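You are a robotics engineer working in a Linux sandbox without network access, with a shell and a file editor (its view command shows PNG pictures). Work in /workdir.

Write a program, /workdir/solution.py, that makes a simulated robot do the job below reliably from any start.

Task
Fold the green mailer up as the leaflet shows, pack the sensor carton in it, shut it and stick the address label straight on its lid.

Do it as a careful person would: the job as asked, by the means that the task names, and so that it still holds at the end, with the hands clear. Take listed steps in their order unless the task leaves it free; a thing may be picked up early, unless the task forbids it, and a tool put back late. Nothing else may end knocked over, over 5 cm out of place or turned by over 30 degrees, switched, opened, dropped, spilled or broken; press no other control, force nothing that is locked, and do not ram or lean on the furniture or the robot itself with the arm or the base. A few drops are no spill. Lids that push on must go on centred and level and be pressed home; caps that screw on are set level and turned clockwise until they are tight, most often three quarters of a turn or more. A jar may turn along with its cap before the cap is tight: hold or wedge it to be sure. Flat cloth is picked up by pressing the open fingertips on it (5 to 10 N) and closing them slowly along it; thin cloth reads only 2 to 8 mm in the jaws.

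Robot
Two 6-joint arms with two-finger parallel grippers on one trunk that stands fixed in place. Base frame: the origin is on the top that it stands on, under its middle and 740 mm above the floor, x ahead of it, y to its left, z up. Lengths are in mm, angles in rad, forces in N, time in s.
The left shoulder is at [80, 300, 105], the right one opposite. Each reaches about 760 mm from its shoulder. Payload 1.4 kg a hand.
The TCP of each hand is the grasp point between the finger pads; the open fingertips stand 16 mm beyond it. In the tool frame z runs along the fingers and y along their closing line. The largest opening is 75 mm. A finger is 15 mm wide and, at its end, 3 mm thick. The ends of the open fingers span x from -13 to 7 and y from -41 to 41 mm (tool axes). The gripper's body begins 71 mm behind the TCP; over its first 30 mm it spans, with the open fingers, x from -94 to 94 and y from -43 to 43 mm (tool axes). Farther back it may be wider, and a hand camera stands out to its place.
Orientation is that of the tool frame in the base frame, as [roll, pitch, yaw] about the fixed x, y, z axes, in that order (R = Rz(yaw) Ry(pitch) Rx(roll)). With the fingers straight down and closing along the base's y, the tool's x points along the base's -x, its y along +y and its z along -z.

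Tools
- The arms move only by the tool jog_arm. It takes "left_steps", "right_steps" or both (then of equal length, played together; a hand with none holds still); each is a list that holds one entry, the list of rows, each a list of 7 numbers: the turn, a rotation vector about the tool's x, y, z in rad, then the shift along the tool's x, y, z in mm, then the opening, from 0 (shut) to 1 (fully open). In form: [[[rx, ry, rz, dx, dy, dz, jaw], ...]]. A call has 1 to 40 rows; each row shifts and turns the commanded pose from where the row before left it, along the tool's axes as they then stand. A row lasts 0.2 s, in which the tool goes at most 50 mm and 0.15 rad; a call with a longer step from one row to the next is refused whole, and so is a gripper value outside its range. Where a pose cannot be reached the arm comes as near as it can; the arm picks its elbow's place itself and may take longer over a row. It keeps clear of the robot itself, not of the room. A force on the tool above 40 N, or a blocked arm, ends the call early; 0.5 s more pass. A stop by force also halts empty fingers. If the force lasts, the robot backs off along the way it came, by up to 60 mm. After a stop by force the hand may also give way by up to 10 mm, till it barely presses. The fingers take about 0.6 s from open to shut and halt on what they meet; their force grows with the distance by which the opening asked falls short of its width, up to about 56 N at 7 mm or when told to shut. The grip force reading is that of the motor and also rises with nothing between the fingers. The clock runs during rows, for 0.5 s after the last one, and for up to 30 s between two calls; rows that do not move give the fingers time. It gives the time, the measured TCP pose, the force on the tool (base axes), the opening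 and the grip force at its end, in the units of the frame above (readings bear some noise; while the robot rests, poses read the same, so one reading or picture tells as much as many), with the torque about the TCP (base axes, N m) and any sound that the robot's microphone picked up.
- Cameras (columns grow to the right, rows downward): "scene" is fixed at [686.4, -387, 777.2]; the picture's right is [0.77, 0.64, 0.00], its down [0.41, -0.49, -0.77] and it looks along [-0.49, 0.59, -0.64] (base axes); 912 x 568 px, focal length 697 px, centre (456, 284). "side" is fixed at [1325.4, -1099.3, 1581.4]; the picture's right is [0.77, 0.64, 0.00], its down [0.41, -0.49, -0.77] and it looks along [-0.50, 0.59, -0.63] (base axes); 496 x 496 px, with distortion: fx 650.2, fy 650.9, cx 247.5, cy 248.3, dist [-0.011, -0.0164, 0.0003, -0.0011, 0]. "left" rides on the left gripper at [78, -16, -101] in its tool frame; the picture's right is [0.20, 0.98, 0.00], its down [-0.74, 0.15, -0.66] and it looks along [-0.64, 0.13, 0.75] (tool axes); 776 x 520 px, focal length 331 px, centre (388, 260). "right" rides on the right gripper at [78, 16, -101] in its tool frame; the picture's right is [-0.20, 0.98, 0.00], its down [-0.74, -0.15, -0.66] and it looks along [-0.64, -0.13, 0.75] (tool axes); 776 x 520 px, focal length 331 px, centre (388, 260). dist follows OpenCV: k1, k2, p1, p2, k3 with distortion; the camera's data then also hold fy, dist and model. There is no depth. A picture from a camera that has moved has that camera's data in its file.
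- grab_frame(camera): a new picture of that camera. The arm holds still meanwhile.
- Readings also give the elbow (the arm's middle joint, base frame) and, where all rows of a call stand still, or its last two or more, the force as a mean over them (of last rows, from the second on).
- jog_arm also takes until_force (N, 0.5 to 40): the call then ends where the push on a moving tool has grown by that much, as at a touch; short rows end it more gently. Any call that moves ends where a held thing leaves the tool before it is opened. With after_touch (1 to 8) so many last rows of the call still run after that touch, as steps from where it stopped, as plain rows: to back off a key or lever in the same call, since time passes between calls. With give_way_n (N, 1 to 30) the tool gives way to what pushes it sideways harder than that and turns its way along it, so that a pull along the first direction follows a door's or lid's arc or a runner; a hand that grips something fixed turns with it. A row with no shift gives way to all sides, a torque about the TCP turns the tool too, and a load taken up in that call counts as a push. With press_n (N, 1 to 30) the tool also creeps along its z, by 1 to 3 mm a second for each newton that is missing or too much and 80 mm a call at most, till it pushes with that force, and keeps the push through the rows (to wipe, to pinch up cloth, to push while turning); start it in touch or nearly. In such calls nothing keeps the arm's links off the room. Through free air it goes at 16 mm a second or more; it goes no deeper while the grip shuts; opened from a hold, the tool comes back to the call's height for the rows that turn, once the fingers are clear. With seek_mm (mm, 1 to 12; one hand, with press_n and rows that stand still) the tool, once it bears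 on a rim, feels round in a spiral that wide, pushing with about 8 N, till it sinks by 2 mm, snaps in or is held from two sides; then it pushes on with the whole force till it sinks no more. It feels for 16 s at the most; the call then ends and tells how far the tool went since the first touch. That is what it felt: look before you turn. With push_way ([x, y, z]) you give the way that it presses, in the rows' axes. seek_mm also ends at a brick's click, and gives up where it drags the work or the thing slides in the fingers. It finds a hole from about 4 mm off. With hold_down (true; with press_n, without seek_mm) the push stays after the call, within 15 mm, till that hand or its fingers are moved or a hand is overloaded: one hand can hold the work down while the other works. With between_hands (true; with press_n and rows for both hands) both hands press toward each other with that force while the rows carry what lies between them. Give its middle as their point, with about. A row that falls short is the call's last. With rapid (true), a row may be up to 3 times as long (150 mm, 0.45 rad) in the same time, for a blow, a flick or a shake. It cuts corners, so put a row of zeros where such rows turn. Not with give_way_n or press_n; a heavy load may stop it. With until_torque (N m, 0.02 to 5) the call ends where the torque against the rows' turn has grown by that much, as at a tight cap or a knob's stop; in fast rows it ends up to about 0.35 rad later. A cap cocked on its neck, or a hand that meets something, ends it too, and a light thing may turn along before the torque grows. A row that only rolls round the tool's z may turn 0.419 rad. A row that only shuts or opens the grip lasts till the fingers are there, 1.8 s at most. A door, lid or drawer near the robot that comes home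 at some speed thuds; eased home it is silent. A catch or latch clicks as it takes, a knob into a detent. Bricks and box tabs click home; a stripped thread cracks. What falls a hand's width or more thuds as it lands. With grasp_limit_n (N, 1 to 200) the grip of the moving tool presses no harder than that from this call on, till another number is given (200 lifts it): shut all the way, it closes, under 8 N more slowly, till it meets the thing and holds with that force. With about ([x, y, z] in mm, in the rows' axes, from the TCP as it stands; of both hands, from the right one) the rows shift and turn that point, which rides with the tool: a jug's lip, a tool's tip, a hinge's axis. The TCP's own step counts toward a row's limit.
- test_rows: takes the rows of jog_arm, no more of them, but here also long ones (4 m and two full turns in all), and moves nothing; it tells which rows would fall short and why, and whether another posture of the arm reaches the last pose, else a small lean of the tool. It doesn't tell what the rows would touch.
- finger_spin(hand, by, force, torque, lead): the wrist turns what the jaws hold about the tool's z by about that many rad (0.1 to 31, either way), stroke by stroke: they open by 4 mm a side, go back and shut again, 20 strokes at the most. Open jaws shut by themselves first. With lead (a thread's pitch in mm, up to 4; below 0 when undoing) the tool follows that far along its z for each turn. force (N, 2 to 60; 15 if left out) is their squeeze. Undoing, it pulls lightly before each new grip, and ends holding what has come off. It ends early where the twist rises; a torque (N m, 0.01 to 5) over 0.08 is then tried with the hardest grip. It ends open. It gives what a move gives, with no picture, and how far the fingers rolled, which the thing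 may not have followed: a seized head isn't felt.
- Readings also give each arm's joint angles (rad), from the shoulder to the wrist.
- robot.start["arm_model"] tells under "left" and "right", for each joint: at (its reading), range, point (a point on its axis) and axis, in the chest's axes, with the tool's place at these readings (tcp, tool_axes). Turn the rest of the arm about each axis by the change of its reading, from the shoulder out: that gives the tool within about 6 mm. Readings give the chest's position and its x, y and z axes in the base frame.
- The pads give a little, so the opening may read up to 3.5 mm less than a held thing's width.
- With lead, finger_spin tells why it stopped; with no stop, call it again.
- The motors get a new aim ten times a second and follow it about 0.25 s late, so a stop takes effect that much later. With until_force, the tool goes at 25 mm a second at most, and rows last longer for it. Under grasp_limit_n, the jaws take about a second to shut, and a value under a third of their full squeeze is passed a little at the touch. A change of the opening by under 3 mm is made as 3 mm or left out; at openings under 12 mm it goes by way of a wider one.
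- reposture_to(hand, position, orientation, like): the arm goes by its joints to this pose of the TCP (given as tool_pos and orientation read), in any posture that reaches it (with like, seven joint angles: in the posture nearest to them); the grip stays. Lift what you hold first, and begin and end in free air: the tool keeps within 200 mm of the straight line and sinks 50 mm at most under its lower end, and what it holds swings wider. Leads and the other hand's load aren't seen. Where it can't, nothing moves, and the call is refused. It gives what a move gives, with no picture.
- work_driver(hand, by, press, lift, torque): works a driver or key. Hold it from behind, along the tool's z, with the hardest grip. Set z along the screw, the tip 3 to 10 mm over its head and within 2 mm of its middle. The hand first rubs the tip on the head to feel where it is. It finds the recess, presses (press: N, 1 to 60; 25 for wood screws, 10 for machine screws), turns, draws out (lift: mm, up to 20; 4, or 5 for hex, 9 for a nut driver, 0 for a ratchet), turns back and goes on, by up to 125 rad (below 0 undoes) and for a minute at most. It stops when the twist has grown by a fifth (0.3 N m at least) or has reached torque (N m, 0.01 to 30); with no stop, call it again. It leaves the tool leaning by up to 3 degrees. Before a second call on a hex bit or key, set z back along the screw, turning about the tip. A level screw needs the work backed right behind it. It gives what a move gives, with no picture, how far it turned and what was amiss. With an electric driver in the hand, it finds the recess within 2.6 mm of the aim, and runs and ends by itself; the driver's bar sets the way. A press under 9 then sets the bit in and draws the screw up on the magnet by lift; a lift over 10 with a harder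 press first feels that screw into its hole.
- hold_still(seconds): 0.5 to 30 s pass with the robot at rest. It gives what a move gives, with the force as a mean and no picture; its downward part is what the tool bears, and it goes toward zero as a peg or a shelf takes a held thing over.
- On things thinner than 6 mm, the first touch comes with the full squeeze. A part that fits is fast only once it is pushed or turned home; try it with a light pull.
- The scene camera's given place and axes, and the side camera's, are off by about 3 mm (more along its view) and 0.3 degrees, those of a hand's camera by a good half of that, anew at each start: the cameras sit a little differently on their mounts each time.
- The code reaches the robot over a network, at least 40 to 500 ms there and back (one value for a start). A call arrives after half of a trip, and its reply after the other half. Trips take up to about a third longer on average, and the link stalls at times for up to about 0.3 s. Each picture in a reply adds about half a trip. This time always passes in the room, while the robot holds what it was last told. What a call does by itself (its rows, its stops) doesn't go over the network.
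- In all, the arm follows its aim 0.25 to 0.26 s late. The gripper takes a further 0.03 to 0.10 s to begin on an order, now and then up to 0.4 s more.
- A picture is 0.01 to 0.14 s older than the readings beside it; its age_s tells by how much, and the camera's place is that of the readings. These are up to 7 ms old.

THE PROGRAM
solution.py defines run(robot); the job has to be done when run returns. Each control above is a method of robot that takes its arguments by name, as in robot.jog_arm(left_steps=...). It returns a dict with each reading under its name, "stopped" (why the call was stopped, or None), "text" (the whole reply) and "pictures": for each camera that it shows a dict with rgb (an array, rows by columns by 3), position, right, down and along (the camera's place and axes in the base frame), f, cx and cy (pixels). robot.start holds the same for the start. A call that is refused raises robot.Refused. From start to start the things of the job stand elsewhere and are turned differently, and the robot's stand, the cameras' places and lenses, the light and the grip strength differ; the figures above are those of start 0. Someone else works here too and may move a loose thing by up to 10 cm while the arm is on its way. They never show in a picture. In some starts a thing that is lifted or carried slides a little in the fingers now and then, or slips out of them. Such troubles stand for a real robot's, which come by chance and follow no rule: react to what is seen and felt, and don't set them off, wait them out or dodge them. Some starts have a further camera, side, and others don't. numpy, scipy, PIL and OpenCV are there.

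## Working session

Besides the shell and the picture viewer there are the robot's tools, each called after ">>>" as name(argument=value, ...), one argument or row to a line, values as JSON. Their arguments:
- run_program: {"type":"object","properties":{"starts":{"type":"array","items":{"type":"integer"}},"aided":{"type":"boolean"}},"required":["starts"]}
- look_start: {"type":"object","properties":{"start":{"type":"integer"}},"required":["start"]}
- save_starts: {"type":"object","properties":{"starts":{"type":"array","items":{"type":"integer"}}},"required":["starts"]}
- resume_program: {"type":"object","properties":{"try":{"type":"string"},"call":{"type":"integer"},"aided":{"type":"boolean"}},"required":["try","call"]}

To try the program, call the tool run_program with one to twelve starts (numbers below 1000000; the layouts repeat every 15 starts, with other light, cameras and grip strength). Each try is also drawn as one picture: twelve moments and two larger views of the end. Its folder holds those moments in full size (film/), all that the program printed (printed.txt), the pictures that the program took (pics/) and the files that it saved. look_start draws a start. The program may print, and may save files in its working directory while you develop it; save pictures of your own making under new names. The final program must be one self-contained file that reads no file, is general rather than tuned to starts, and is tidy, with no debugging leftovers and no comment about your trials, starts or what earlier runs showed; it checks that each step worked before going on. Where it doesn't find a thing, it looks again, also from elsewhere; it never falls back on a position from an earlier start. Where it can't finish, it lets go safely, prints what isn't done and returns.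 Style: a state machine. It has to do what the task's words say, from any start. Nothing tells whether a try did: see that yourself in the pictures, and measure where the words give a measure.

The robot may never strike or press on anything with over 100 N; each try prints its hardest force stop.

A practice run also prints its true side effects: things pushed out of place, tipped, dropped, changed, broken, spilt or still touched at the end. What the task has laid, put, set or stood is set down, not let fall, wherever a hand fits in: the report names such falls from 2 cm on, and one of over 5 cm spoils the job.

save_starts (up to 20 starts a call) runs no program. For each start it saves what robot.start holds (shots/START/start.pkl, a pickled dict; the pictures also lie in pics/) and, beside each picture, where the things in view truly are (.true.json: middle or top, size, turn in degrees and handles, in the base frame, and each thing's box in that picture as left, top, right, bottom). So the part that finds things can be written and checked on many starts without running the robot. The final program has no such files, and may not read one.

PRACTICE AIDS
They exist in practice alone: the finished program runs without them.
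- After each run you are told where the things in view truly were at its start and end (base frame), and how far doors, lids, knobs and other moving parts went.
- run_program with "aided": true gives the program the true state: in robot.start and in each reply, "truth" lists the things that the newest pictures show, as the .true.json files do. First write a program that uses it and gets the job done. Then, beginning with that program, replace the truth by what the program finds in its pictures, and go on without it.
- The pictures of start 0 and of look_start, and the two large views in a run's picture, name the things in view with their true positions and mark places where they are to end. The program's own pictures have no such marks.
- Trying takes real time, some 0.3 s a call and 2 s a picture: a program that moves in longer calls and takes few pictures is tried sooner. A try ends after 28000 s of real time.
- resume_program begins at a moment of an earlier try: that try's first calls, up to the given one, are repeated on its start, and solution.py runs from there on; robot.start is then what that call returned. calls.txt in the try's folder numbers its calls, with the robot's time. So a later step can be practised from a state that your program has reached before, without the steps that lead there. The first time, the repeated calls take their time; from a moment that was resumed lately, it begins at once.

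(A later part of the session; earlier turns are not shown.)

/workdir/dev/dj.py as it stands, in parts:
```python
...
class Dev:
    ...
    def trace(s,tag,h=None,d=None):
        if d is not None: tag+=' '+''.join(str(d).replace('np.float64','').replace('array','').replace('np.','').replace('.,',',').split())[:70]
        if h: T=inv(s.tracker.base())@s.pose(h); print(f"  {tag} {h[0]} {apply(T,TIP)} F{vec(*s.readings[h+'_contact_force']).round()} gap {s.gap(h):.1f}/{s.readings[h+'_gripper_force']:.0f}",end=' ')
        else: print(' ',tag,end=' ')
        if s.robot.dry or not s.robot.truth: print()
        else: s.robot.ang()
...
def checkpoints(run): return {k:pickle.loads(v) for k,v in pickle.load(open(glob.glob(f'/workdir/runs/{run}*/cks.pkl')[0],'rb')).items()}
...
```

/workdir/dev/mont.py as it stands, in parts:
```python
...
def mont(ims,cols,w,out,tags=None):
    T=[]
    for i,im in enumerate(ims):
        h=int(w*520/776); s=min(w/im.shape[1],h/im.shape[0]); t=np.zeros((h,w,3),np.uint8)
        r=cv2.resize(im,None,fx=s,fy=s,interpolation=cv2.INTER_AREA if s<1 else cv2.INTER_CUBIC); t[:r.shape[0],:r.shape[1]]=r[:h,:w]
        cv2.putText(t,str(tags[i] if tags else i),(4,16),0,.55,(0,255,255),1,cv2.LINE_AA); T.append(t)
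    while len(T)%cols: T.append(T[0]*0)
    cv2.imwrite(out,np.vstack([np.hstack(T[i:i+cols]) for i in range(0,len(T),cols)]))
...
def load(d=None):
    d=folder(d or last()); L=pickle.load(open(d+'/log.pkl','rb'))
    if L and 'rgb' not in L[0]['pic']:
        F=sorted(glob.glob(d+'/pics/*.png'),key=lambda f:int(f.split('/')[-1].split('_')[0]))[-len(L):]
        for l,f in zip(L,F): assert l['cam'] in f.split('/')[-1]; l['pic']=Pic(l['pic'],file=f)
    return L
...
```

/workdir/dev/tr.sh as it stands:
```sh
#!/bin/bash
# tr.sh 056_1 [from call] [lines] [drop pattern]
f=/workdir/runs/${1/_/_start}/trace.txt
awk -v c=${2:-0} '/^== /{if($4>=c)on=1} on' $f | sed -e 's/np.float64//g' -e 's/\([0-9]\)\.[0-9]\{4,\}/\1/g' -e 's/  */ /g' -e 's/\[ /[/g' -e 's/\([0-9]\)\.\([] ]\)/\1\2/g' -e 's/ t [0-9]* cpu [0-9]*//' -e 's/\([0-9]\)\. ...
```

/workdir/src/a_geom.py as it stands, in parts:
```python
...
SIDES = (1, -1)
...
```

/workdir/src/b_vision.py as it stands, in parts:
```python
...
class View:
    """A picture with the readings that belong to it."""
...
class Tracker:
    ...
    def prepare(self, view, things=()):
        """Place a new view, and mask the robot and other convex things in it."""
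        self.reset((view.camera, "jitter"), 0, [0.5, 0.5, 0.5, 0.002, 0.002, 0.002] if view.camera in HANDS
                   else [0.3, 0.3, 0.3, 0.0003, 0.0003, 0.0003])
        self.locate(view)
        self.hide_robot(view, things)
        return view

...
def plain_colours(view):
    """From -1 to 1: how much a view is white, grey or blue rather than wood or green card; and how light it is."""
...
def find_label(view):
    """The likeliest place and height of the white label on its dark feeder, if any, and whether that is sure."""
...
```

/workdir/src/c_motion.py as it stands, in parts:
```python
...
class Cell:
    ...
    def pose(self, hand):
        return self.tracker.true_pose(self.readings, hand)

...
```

```bash
cd /workdir; sed -n '1,400p' src/b_vision.py | sed -n '/^class View/,$p'
```

```text
class View:
    """A picture with the readings that belong to it."""

    def __init__(self, camera, picture, readings):
        self.camera, self.readings, self.rgb = camera, readings, picture["rgb"]
        self.f, self.centre = picture["f"], vec(picture["cx"], picture["cy"]) - 0.5
        self.given = frame(picture["position"],
                           orthonormal(np.column_stack([picture[k] for k in ("right", "down", "along")])))
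        self.pose = self.given
        self.smooth = cv2.GaussianBlur(self.rgb.astype(np.float32), (0, 0), 0.8)
        r, g, b = np.moveaxis(self.smooth, 2, 0)
        self.excess = np.minimum(g - r, 4 * (g - b) + 0.4 * g)
        self.green = self.excess / (g + r + 20)
        self.murky = ((g < 50) & (np.abs(self.green - 0.03) < 0.06)).astype(np.uint8)  # may be green in deep shade
        self.hidden, self.shrink = np.zeros(self.green.shape, np.uint8), 4 if camera in HANDS else 2

    def project(self, points):
        local = apply(inv(self.pose), points)
        return self.centre + self.f * local[..., :2] / np.maximum(local[..., 2:], 1e-3)

    def rays(self, pixels):
        flat = (np.asarray(pixels, float) - self.centre) / self.f
        return np.concatenate([flat, np.ones(flat.shape[:-1] + (1,))], -1) @ self.pose[:3, :3].T

    def on_level(self, pixels, height):
        rays = self.rays(pixels)
        return self.pose[:3, 3] + rays * ((height - self.pose[2, 3]) / rays[..., 2:])

    def inside(self, pixels, border=3):
        size = vec(*self.green.shape[::-1])
        return ((pixels > border) & (pixels < size - 1 - border)).all(-1)

    def sample(self, image, pixels):
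        return map_coordinates(image, [pixels[..., 1], pixels[..., 0]], order=1, mode="nearest")

    def free(self, pixels):
        return self.inside(pixels) & (self.sample(self.hidden, pixels) == 0)

    def cover(self, hulls, shrink=1):
        """The mask of what convex bodies cover, `shrink` times smaller than the picture."""
        mask, back = np.zeros(self.green[::shrink, ::shrink].shape, np.uint8), inv(self.pose)
        for hull in hulls:
            local = apply(back, hull)
            ahead = local[:, 2] > 12
            if not ahead.all():
                near, local = local[~ahead], local[ahead]
                share = (local[:, None, 2:] - 12) / (local[:, None, 2:] - near[:, 2:])
                local = np.vstack([local, (local[:, None] * (1 - share) + near * share).reshape(-1, 3)])
            if len(local):
                pixels = (self.centre + self.f * local[:, :2] / local[:, 2:]) * 8 / shrink
                cv2.fillConvexPoly(mask, cv2.convexHull(pixels.astype(np.int32)), 1, shift=3)
        return mask

    def hide(self, hulls):
        self.hidden = cv2.dilate(self.cover(hulls), np.ones((7, 7), np.uint8))
        evidence = np.clip((self.green - 0.07) / 0.04, np.where(self.hidden | self.murky, 0, -1), 1)
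        distance = 140 if self.camera in HANDS else np.linalg.norm(self.pose[:3, 3] - 300 * X)
        self.evidence = evidence[::self.shrink, ::self.shrink] * (self.shrink * distance / self.f) ** 2

    def silhouette(self, frames):
        return self.cover([apply(T, PANELS[name].slab) for name, T in frames.items()])

    def overlap(self, frames):
        eye = self.pose[:3, 3]
        faces = [apply(T, PANELS[name].faces[int((eye - T[:3, 3]) @ T[:3, 2] > CARD / 2)]) for name, T in frames.items()]
        return (self.evidence * self.cover(faces, self.shrink)).sum()

    def from_above(self, xs, ys, height, image):
        """`image` laid out on a level plane (rows by x, columns by y), and where that is really seen."""
        grid = np.stack([*np.meshgrid(xs, ys, indexing="ij"), np.full((len(xs), len(ys)), height)], -1)
        pixels = self.project(grid).astype(np.float32)
        return cv2.remap(image, pixels[..., 0], pixels[..., 1], cv2.INTER_LINEAR), self.free(pixels)

    def green_ends(self, pixels, normals, reach):
        """How far along each normal the green ends, nearest first; nan where it doesn't within reach."""
        steps = np.arange(-np.ceil(reach.max()) - 4, np.ceil(reach.max()) + 4.1, 1.0)
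        line = pixels[:, None] + normals[:, None] * steps[:, None]
        excess, green, free = self.sample(self.excess, line), self.sample(self.green, line), self.free(line)
        fall = excess[:, 1:-3] - excess[:, 3:-1]
        before, peak, after = fall[:, :-2], fall[:, 1:-1], fall[:, 2:]
        within = green[:, :-6]
        beyond = np.minimum(np.minimum(green[:, 4:-2], green[:, 5:-1]), green[:, 6:])
        good = ((peak >= before) & (peak > after) & (peak > 0.2 * excess[:, :-6]) & (within > 0.05)
                & (beyond < 0.5 * within) & free[:, :-6] & free[:, 6:])
        where = steps[3:-3] + 0.5 * (before - after) / np.minimum(before - 2 * peak + after, -1e-6)
        distance = np.where(good & (np.abs(where) < reach[:, None]), np.abs(where), np.inf)
        nearest = distance.argmin(1)[:, None]
        return np.where(np.isfinite(distance.min(1)), np.take_along_axis(where, nearest, 1)[:, 0], np.nan)


def find_table_edge(view):
    """How far ahead the table ends: the strongest change of colour along a line across the robot's front."""
    xs, ys = np.arange(250, 600, 2.0), np.arange(-450, 650, 5.0)
    colours, seen = view.from_above(xs, ys, 0, np.log(view.smooth + 15))
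    seen &= view.from_above(xs, ys, 0, view.green)[0] < 0.04
    scores = np.zeros(len(xs))
    for i in range(10, len(xs) - 10):
        usable = seen[i - 10:i + 11].all(0)
        if usable.sum() > 25:
            scores[i] = min(np.linalg.norm(np.median(colours[i - k, usable] - colours[i + k, usable], 0))
                            for k in (2, 5, 10))
    return xs[np.argmax(scores > 0.6 * scores.max())] + 2


def climb(score, start, sizes, scale=(1, 1, 1)):
    """Improve two shifts and a turn by steps of the given sizes."""
    for size in sizes:
        for steps in (cuboid((0, -1, 1), (0, -1, 1), [0]), cuboid([0], [0], (0, -1, 1))):
            start = max(start + size * steps * scale, key=score)
    return start


def level(place, height=0.0):
    return frame((*place[:2], height), rot(Z, place[2]))


def read_pose(readings, hand):
    return frame(readings[hand + "_tool_pos"],
                 Rotation.from_euler("xyz", readings[hand + "_orientation"]).as_matrix())


def read_joints(readings, hand):
    return np.array(readings[hand + "_joint angles"])[JOINTS]


class Tracker:
    """One Gaussian estimate of the arms' and cameras' errors and of the mailer's place and folds.

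    Each picture updates it by fitting the cut edges of the mailer's panels to where the green ends.
    """

    def __init__(self, arms):
        self.arms, self.slots, mean, spread = arms, {}, [], []

        def add(name, sigmas, values=0.0):
            self.slots[name] = slice(len(mean), len(mean) + len(sigmas))
            mean.extend(np.broadcast_to(values, len(sigmas)))
            spread.extend(sigmas)

        for hand in HANDS:
            add((hand, "zero"), [0.012, 0.012, 0.012, 0.04, 0.04, 0.04])
            add((hand, "flex"), [1e-6, 0.002, 0.002, 0.006, 0.006, 1e-6], [0, 0.001, 0.001, 0.012, 0.012, 0])
            add((hand, "stand"), [5, 5, 2.5])
            add((hand, "mount"), [1.0, 1.0, 1.3, 0.003, 0.003, 0.003])
        add(("scene", "mount"), [4, 4, 7, 0.007, 0.007, 0.007])
        add(("scene", "jitter"), [1e-3] * 6)
        add("base", [30, 30, 10])
        for name in CREASES:
            add(name, [0.2])
        for hand in HANDS:
            add((hand, "jitter"), [1e-3] * 6)
        self.x, self.P = np.array(mean, float), np.diag(np.square(spread))
        self.mailer = np.arange(self.slots["base"].start, self.slots[CREASES[-1]].stop)
        self.fixed, self.matched = set(), np.zeros((0, 2), int)

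    def __getitem__(self, name):
        return self.x[self.slots[name]]

    def reset(self, name, value, sigma):
        slot = self.slots[name]
        self.x[slot] = value
        self.P[slot, :] = self.P[:, slot] = 0
        self.P[slot, slot] = np.diag(np.broadcast_to(np.square(sigma), len(self[name])))

    def loosen(self, name, sigma):
        slot = self.slots[name]
        self.P[slot, slot] += np.diag(np.broadcast_to(np.square(sigma), len(self[name])))

    def sigma(self, name):
        return np.sqrt(np.diag(self.P)[self.slots[name]])

    def angle(self, name):
        return self[name][0]

    def base(self):
        return level(self["base"])

    def frames(self):
        return panel_frames(self.base(), {name: self.angle(name) for name in CREASES})

    def joint_errors(self, hand, q):
        return self[hand, "zero"] + self[hand, "flex"] * self.arms[hand].weight_torques(q)

    def true_joints(self, readings, hand):
        q = self.arms[hand].solve(read_pose(readings, hand))
        q = read_joints(readings, hand) if q is None else q
        return q + self.joint_errors(hand, q)

    def true_pose(self, readings, hand):
        return frame(self[hand, "stand"]) @ self.arms[hand].pose(self.true_joints(readings, hand))

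    def true_chain(self, hand, q):
        """Like Arm.chain, but where the arm truly is at joint readings q."""
        tool, points, axes = self.arms[hand].chain(q + self.joint_errors(hand, q))
        return frame(self[hand, "stand"]) @ tool, points + self[hand, "stand"], axes

    def joints_for(self, hand, T):
        """The joint readings at which the tool truly has pose T; None if there are none."""
        q = self.arms[hand].solve(frame(-self[hand, "stand"]) @ T)
        q = None if q is None else q - self.joint_errors(hand, q)
        return q if self.arms[hand].margin(q) > 0 else None

    def locate(self, view):
        """Set the view's camera pose; give how it moves (shift, turn about the origin) with the state."""
        twists = np.zeros((6, len(self.x)))
        camera, pose = view.camera, view.given
        if camera in HANDS:
            q = self.true_joints(view.readings, camera)
            tool, points, axes = self.arms[camera].chain(q)
            pose = frame(self[camera, "stand"]) @ tool @ inv(read_pose(view.readings, camera)) @ pose
            joints = np.vstack([np.cross(points, axes).T, axes.T])
            twists[:, self.slots[camera, "zero"]] = joints
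            twists[:, self.slots[camera, "flex"]] = joints * self.arms[camera].weight_torques(q)
            twists[:3, self.slots[camera, "stand"]] = np.eye(3)
        for name in ((camera, "mount"), (camera, "jitter")):
            pose = pose @ frame(self[name][:3], rotv(self[name][3:]))
            R = pose[:3, :3]
            twists[:, self.slots[name]] = np.block([[R, np.cross(pose[:3, 3], R.T).T], [np.zeros((3, 3)), R]])
        view.pose = pose
        return twists

    def hide_robot(self, view, things=()):
        hulls = list(things)
        capsules = list(MAST)
        for hand, arm in self.arms.items():
            tool, points, axes = arm.chain(self.true_joints(view.readings, hand))
            stand = self[hand, "stand"]
            parts, links = arm.hand_parts(view.readings[hand + "_finger_gap"]), arm.links(points + stand, axes)
            if hand == view.camera:
                parts, links = parts[:5], links[:2]
            hulls += [apply(tool, part.corners) + stand for part in parts]
            capsules += links
        view.hide(hulls + [np.vstack([a + BALL * r, b + BALL * r]) for a, b, r in capsules])

    def edges(self, view):
        """Where green should end, at cut edges and at the outline: pixels, normals, slopes by the state, panels."""
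        twists, frames, eye = self.locate(view), self.frames(), view.pose[:3, 3]
        parts = []
        for i, (name, panel) in enumerate(PANELS.items()):
            T = frames[name]
            face = CARD if apply(inv(T), eye)[2] > CARD / 2 else 0.0
            parts.append((apply(T, panel.spots + face * Z), apply(T, panel.spots + (CARD - face) * Z),
                          panel.normals @ T[:3, :3].T, np.cross(panel.normals, Z) @ T[:3, :3].T,
                          np.full(len(panel.spots), i), panel.cut))
        spots, behind, outs, alongs, owners, cut = map(np.concatenate, zip(*parts))
        pixels = view.project(spots)
        tangents = view.project(spots + alongs * 0.1) - pixels
        normals = tangents[:, ::-1] * (1, -1) / (np.linalg.norm(tangents, axis=1)[:, None] + 1e-9)
        spread = ((view.project(spots + outs * 0.1) - pixels) * normals).sum(1) * 10
        normals *= np.where(spread < 0, -1, 1)[:, None]
        rim_width = ((view.project(behind) - pixels) * normals).sum(1)
        spots = np.where((~cut & (rim_width > 0))[:, None], behind, spots)
        pixels, local = view.project(spots), apply(inv(view.pose), spots)
        clear = view.sample(view.silhouette(frames), pixels + 2.5 * normals) == 0
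        keep = (view.free(pixels) & (local[:, 2] > 25) & (np.abs(spread) > 0.15 * view.f / local[:, 2])
                & (clear | cut & (rim_width > 1.5)) & (view.sample(view.murky, pixels - 4 * normals) == 0))
        for offset in (-3, 0, 4):
            hits = panels_hit(frames, eye, eye + view.rays((pixels + offset * normals)[keep]) * local[keep, 2:])
            hits[owners[keep], np.arange(keep.sum())] = np.inf
            unhidden = hits.min(0) > 1 + (4 if offset > 0 else -1) / local[keep, 2]
            keep[keep] = unhidden | ~cut[keep] & (offset <= 0)
        spots, pixels, normals, local, owners = (a[keep] for a in (spots, pixels, normals, local, owners))
        pull = np.c_[normals, -(normals * local[:, :2]).sum(1) / local[:, 2]] * view.f / local[:, 2:]
        pull = pull @ view.pose[:3, :3].T
        wrench = np.c_[pull, np.cross(spots, pull)]
        slopes = -wrench @ twists

        def turning(point, axis):
            return np.radians(wrench @ np.r_[cross(point, axis), axis])

        slopes[:, self.slots["base"]] = np.c_[pull[:, :2], turning(frames["base"][:3, 3], Z)]
        for name, moved in CARRIES.items():
            T, panel = frames[name], PANELS[name]
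            slopes[:, self.slots[name].start] = moved[owners] * turning(apply(T, panel.crease), T[:3, :3] @ panel.axis)
        return pixels, normals, slopes, owners, np.hypot(1, 1.0 * ~cut[keep] * view.f / local[:, 2])

    def fit(self, views, prior, spread):
        """Pull the state onto the edges in the views; give the information gained and which edges match."""
        stiffness = np.linalg.inv(spread)
        for share in (1, 1, 0.7, 0.5, 0.35, 0.22, 0.12, 0.05, 0, 0):
            information, pull, matched = stiffness.copy(), stiffness @ (prior - self.x), []
            for view in views:
                pixels, normals, slopes, owners, blur = self.edges(view)
                if len(pixels):
                    reach = np.clip(share * 2.5 * np.sqrt(((slopes @ spread) * slopes).sum(1)), 0, 70) + 3.5 * blur
                    misses = view.green_ends(pixels, normals, reach)
                    miss = np.nan_to_num(misses)
                    weights = np.isfinite(misses) / (1 + (3.5 * miss / reach) ** 2) / (2.2 * blur ** 2 + reach ** 2 / 36)
                    information += slopes.T @ (slopes * weights[:, None])
                    pull += slopes.T @ (weights * miss)
                    matched.append(np.c_[owners, np.abs(np.nan_to_num(misses, nan=99)) < 1.8 * blur])
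            self.x = self.x + np.linalg.solve(information, pull)
        return information, np.vstack([np.zeros((0, 2), int), *matched])

    def overlap(self, views):
        """By how many mm2 the mailer, as estimated, covers more green than other colours."""
        frames = self.frames()
        return sum(view.overlap(frames) for view in views)

    def oddness(self, prior):
        """How unlikely the mailer's state is; a big surprise counts for little more than a small one."""
        misses = (self.x - prior)[self.mailer]
        return (1.5 * np.log1p(misses ** 2 / np.diag(self.P)[self.mailer] / 2) + np.abs(misses) / 12).sum()

    def search(self, views, prior):
        """Shift, turn and fold the estimate by trial until it covers the green."""
        def score(name, value):
            self[name][:] = value
            return self.overlap(views) / AREA - self.oddness(prior)

        for view in views:
            self.locate(view)
        for sizes in ((40, 40, 20, 10, 5), (8, 4, 2)):
            self["base"][:] = climb(partial(score, "base"), self["base"].copy(), sizes, (1, 1, 0.3))
            for name in CREASES:
                angle = self.angle(name)
                if name not in self.fixed:
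                    self[name][0] = max(angle, prior[self.slots[name]][0], angle - 4, angle + 4, *range(-10, 111, 10),
                                        key=partial(score, name))

    def scan(self, views, name):
        """Turn one crease to where most edges are found."""
        def score(angle):
            self[name][0], total = angle, 0.0
            for view in views:
                pixels, normals, slopes, _, blur = self.edges(view)
                if len(pixels):
                    reach = 1.8 * blur + 2 * np.abs(slopes[:, self.slots[name].start])
                    total += (np.isfinite(view.green_ends(pixels, normals, reach)) - 0.5).sum() / 2
            return total + self.overlap(views) / AREA

        self[name][0] = max(range(-8, 111, 4), key=score)

    def settle(self, views, prior):
        """Fit from the present state on; give its score, the state, the information and the edges that match."""
        surprise = np.zeros(len(prior))
        surprise[self.mailer] = (self.x - prior)[self.mailer]
        surprised = np.abs(surprise) > 2 * np.sqrt(np.diag(self.P))
        information, matched = self.fit(views, prior + surprise * surprised, self.P + np.diag(surprised * 36.0))
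        others = np.delete(np.arange(len(prior)), self.mailer)
        drift = (self.x - prior)[others]
        score = (self.overlap(views) / AREA + (matched[:, 1] - 0.4).sum() / 2 - self.oddness(prior)
                 - drift @ np.linalg.solve(self.P[np.ix_(others, others)], drift) / 2)
        return score, self.x.copy(), information, matched

    def prepare(self, view, things=()):
        """Place a new view, and mask the robot and other convex things in it."""
        self.reset((view.camera, "jitter"), 0, [0.5, 0.5, 0.5, 0.002, 0.002, 0.002] if view.camera in HANDS
                   else [0.3, 0.3, 0.3, 0.0003, 0.0003, 0.0003])
        self.locate(view)
        self.hide_robot(view, things)
        return view

    def update(self, views):
        """Take views in. Gives the share of the mailer's edges that were found, or 0 if they were too few."""
        for name in set(CREASES) - self.fixed:
            self.loosen(name, 2.5 if abs(self.angle(name)) > 5 else 0.5)
        prior, random, scanned = self.x.copy(), np.random.default_rng(0), {"base", *self.fixed}
        best = self.settle(views, prior)
        for attempt in range(7):
            self.x, (owners, found) = best[1].copy(), best[3].T
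            wanting = dict(zip(PANELS, np.bincount(owners, 0.55 - found, len(PANELS))))
            worst = max(wanting, key=lambda name: wanting[name] * (name not in scanned))
            if attempt < 2 and (attempt == 0 or (found - 0.8).sum() < 0):
                self.x = best[1].copy() if attempt else prior.copy()
                self.search(views, prior)
            elif worst not in scanned and wanting[worst] > 2.5 and (found - 0.5).sum() > 0:
                self.scan(views, worst)
                scanned.add(worst)
            elif (found - 0.7).sum() < 0:
                self.x += np.linalg.cholesky(self.P) @ random.standard_normal(len(prior))
            else:
                continue
            best = max(best, self.settle(views, prior), key=lambda result: result[0])
        _, self.x, information, self.matched = best
        share = self.matched[:, 1].mean() if self.matched[:, 1].sum() >= 20 else 0.0
        if share > 0.6:
            P = np.linalg.inv(information)
            self.P = (P + P.T) / 2
        else:
            self.x, share = prior, 0.0
        for view in views:
            self.locate(view)
        return share

    def search_blank(self, view):
        """Find the flat blank anywhere on the table; give the share of it that is seen green."""
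        cell, half = 5.0, 60
        xs, ys = np.arange(-250, 800, cell), np.arange(-700, 900, cell)
        green, seen = view.from_above(xs, ys, CARD, view.green)
```

```bash
cd /workdir/dev; export OMP_NUM_THREADS=1; python3 lk.py 060_6 45 47
```

```text
prior [ 1. -0. -0.] FR+11 sig FR [4.]
45 0.72 [ 1. -0. -0.] FR+14
prior [-4.  2. -1.] FR+29 sig FR [8.]
47 0.72 [ 0. -2. -0.] FR+46
```

View /workdir/v/m.png

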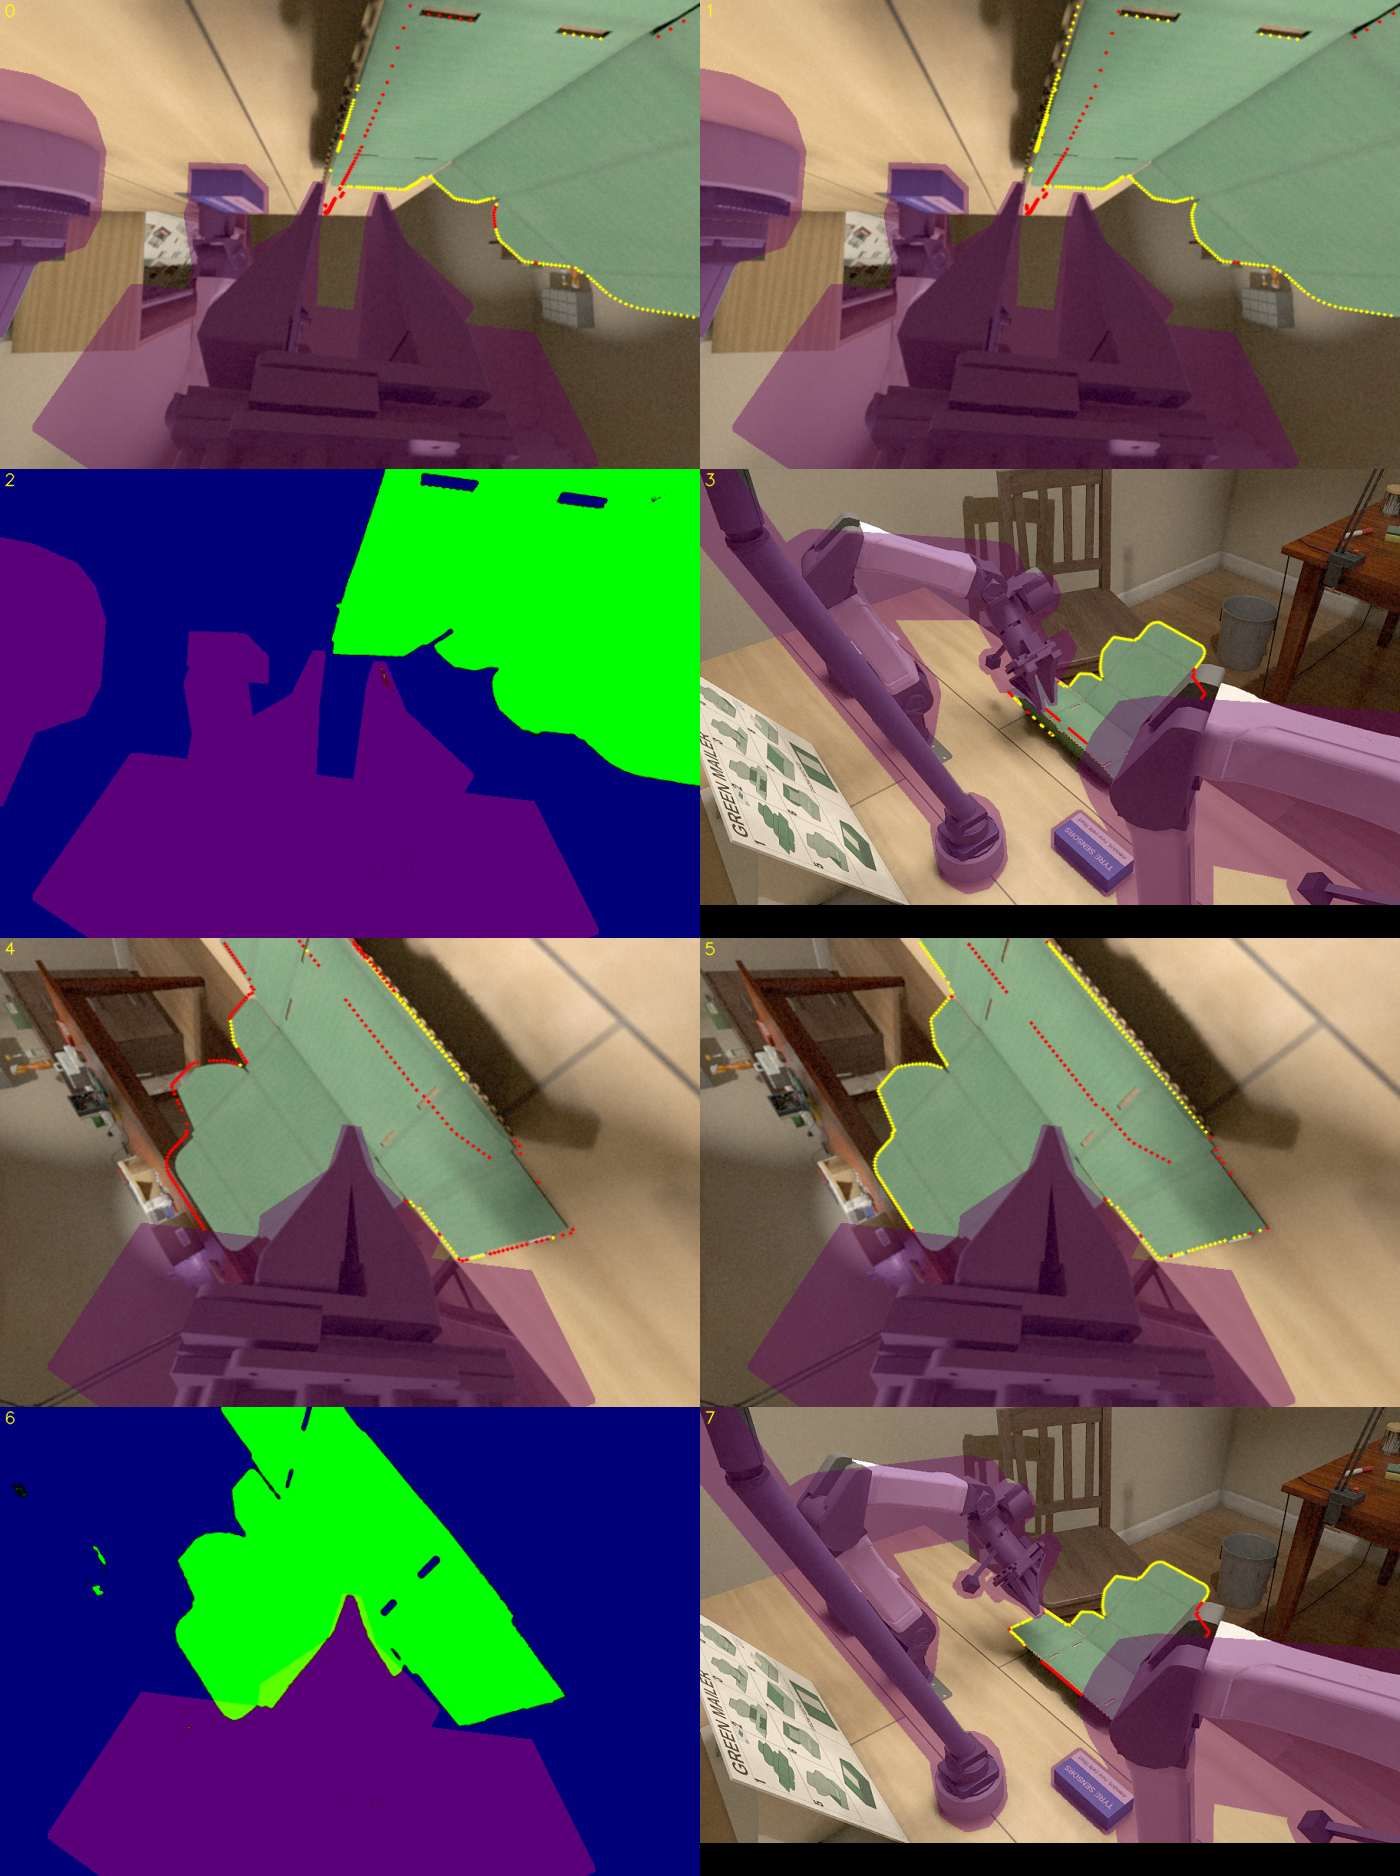

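```bash
cd /workdir/dev; for k in 1 6 3; do grep -A6 '^== stand_front' ../runs/060_start$k/trace.txt | grep -E 'fold the|over' | sed 's/np.float64//g; s/  */ /g' | cut -c1-150; done; cat > t62.py <<'E'
from lk import *
L=mont.load('060_8'); K=checkpoints('060_start8'); t=K[0]['d']['tracker']; ims=[]
for i in range(0,12):
    l=L[i]; v=t.prepare(View(l['cam'],l['pic'],l['r'])); r=find_label(v); print(i,l['cam'],v.pose[:3,3].round(),r)
    if i in (0,1,2,3): im=v.rgb[...,::-1].copy(); im[v.hidden>0]=im[v.hidden>0]*.6+(40,0,40); ims.append(im)
mont.mont(ims,2,560,'/workdir/v/m.png')
E
OMP_NUM_THREADS=1 python3 t62.py
```

```text
 fold the front wall (((86.5,55),-30,1),(48.428873070990115)) l [105.9 55.5 55.9] F[ 0. 0. -0.] gap 24.8/0 FR=48 | [ 299. 78. -177.] 0 c84
 over l [33.2 55.4 22.3] F[-2. 2. 5.] gap 2.3/60 fe+=-3 FR=139 fe-=-3 | [ 300. 77. -178.] 1 c89
0 scene [ 572. -383.  857.] (None, np.False_)
1 left [208. 245. 250.] (None, False)
2 right [173. -66. 278.] (array([ 165.6, -107.3,   88. ,   88. ]), np.False_)
3 right [ 154. -138.  272.] (None, np.False_)
4 right [209. -49. 294.] (array([ 110.8, -124.9,    5.8,   66. ]), np.False_)
5 right [  44. -162.  260.] (None, np.False_)
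6 left [149. 426. 261.] (array([130. , 547.4,  -4.5,  84. ]), np.False_)
7 left [178. 446. 293.] (None, np.False_)
8 left [246. 497. 325.] (None, False)
9 right [ 208. -231.  288.] (None, False)
10 right [ 204. -461.  255.] (None, np.False_)
11 right [ 255. -421.  279.] (None, np.False_)
```

View /workdir/v/m.png

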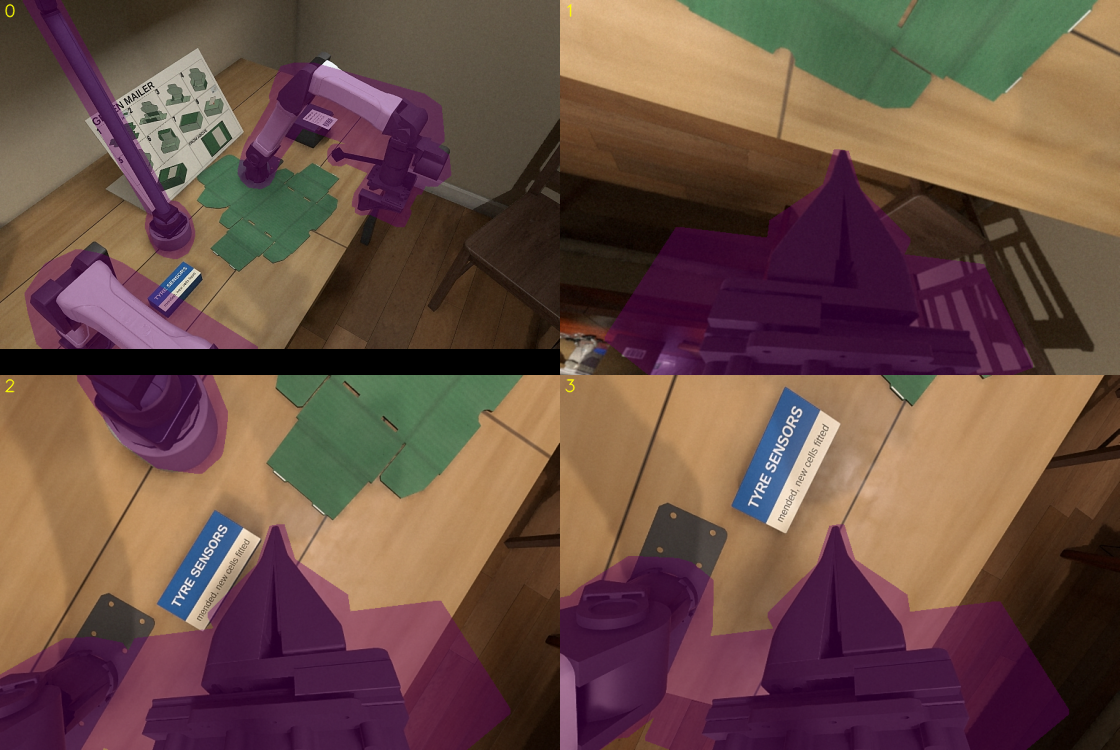

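```bash
cd /workdir/dev; sed -n '/^def plain_colours/,/^def carton_colours/p;/^FEEDER/p;/^LABEL/p' ../src/b_vision.py; cat > t62.py <<'E'
from lk import *
L=mont.load('060_8'); K=checkpoints('060_start8'); t=K[0]['d']['tracker']; ims=[]
for i in (6,7):
    l=L[i]; v=t.prepare(View(l['cam'],l['pic'],l['r'])); plain,light=plain_colours(v)
    im=v.rgb[...,::-1].copy(); im[v.hidden>0]=im[v.hidden>0]*.6+(40,0,40); ims.append(im)
    w,d=(np.minimum(plain,s*light) for s in SIDES); ims.append(np.dstack([(w>0)*255,(w>0)*255,(d>0)*255]).astype(np.uint8))
mont.mont(ims,2,560,'/workdir/v/m.png')
E
OMP_NUM_THREADS=1 python3 t62.py; for k in 1 6; do ./tr.sh 060_$k 40 40 | grep -E -A4 'drag the' | head -8; done
```

```text
LABEL = vec(94, 62)
LABEL_CORNERS = cuboid(*np.outer(LABEL, (-0.5, 0.5)), [0])
LABEL_HEIGHT = 75.0
FEEDER = vec(-98, -57, -LABEL_HEIGHT), vec(20, 57, 0)  # opposite corners, label frame
def plain_colours(view):
    """From -1 to 1: how much a view is white, grey or blue rather than wood or green card; and how light it is."""
    r, g, b = np.moveaxis(view.smooth + 8, 2, 0)
    wood = (r > 110) & (b < 0.72 * r)
    tint, light = np.median(np.r_[(b / r)[wood], [0.6] * 500]), np.median(np.r_[g[wood], [140] * 500])
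    plain = np.minimum((b / r - 1.2 * tint) / 0.05, (0.07 - view.green) / 0.03)
    return np.clip(plain, -1, 1), np.clip(np.log(g / light / 0.9) / 0.2, -1, 1)


def carton_colours(view):
 drag the mailer (((86,-55),20,1),(67),14) l [79 -57 71] F[-1 1 0] gap 23/0 FR=72 | [302 240 14]
 dragged 14 of 14 l [-94 -83 30] F[0 -2 4] gap 2/59 FR=86 | [288 86 -178]
== turn_round call 84
== stand_front call 84
== lift_back call 84
 drag the mailer (((86,-55),20,1),(72),14) l [78 -53 71] F[-2 0 0] gap 25/0 FR=72 | [290 205 7]
 dragged 14 of 14 l [-65 -61 32] F[0 -2 3] gap 2/50 FR=87 | [293 83 -178]
== turn_round call 87
== stand_front call 87
== lift_back call 87
```

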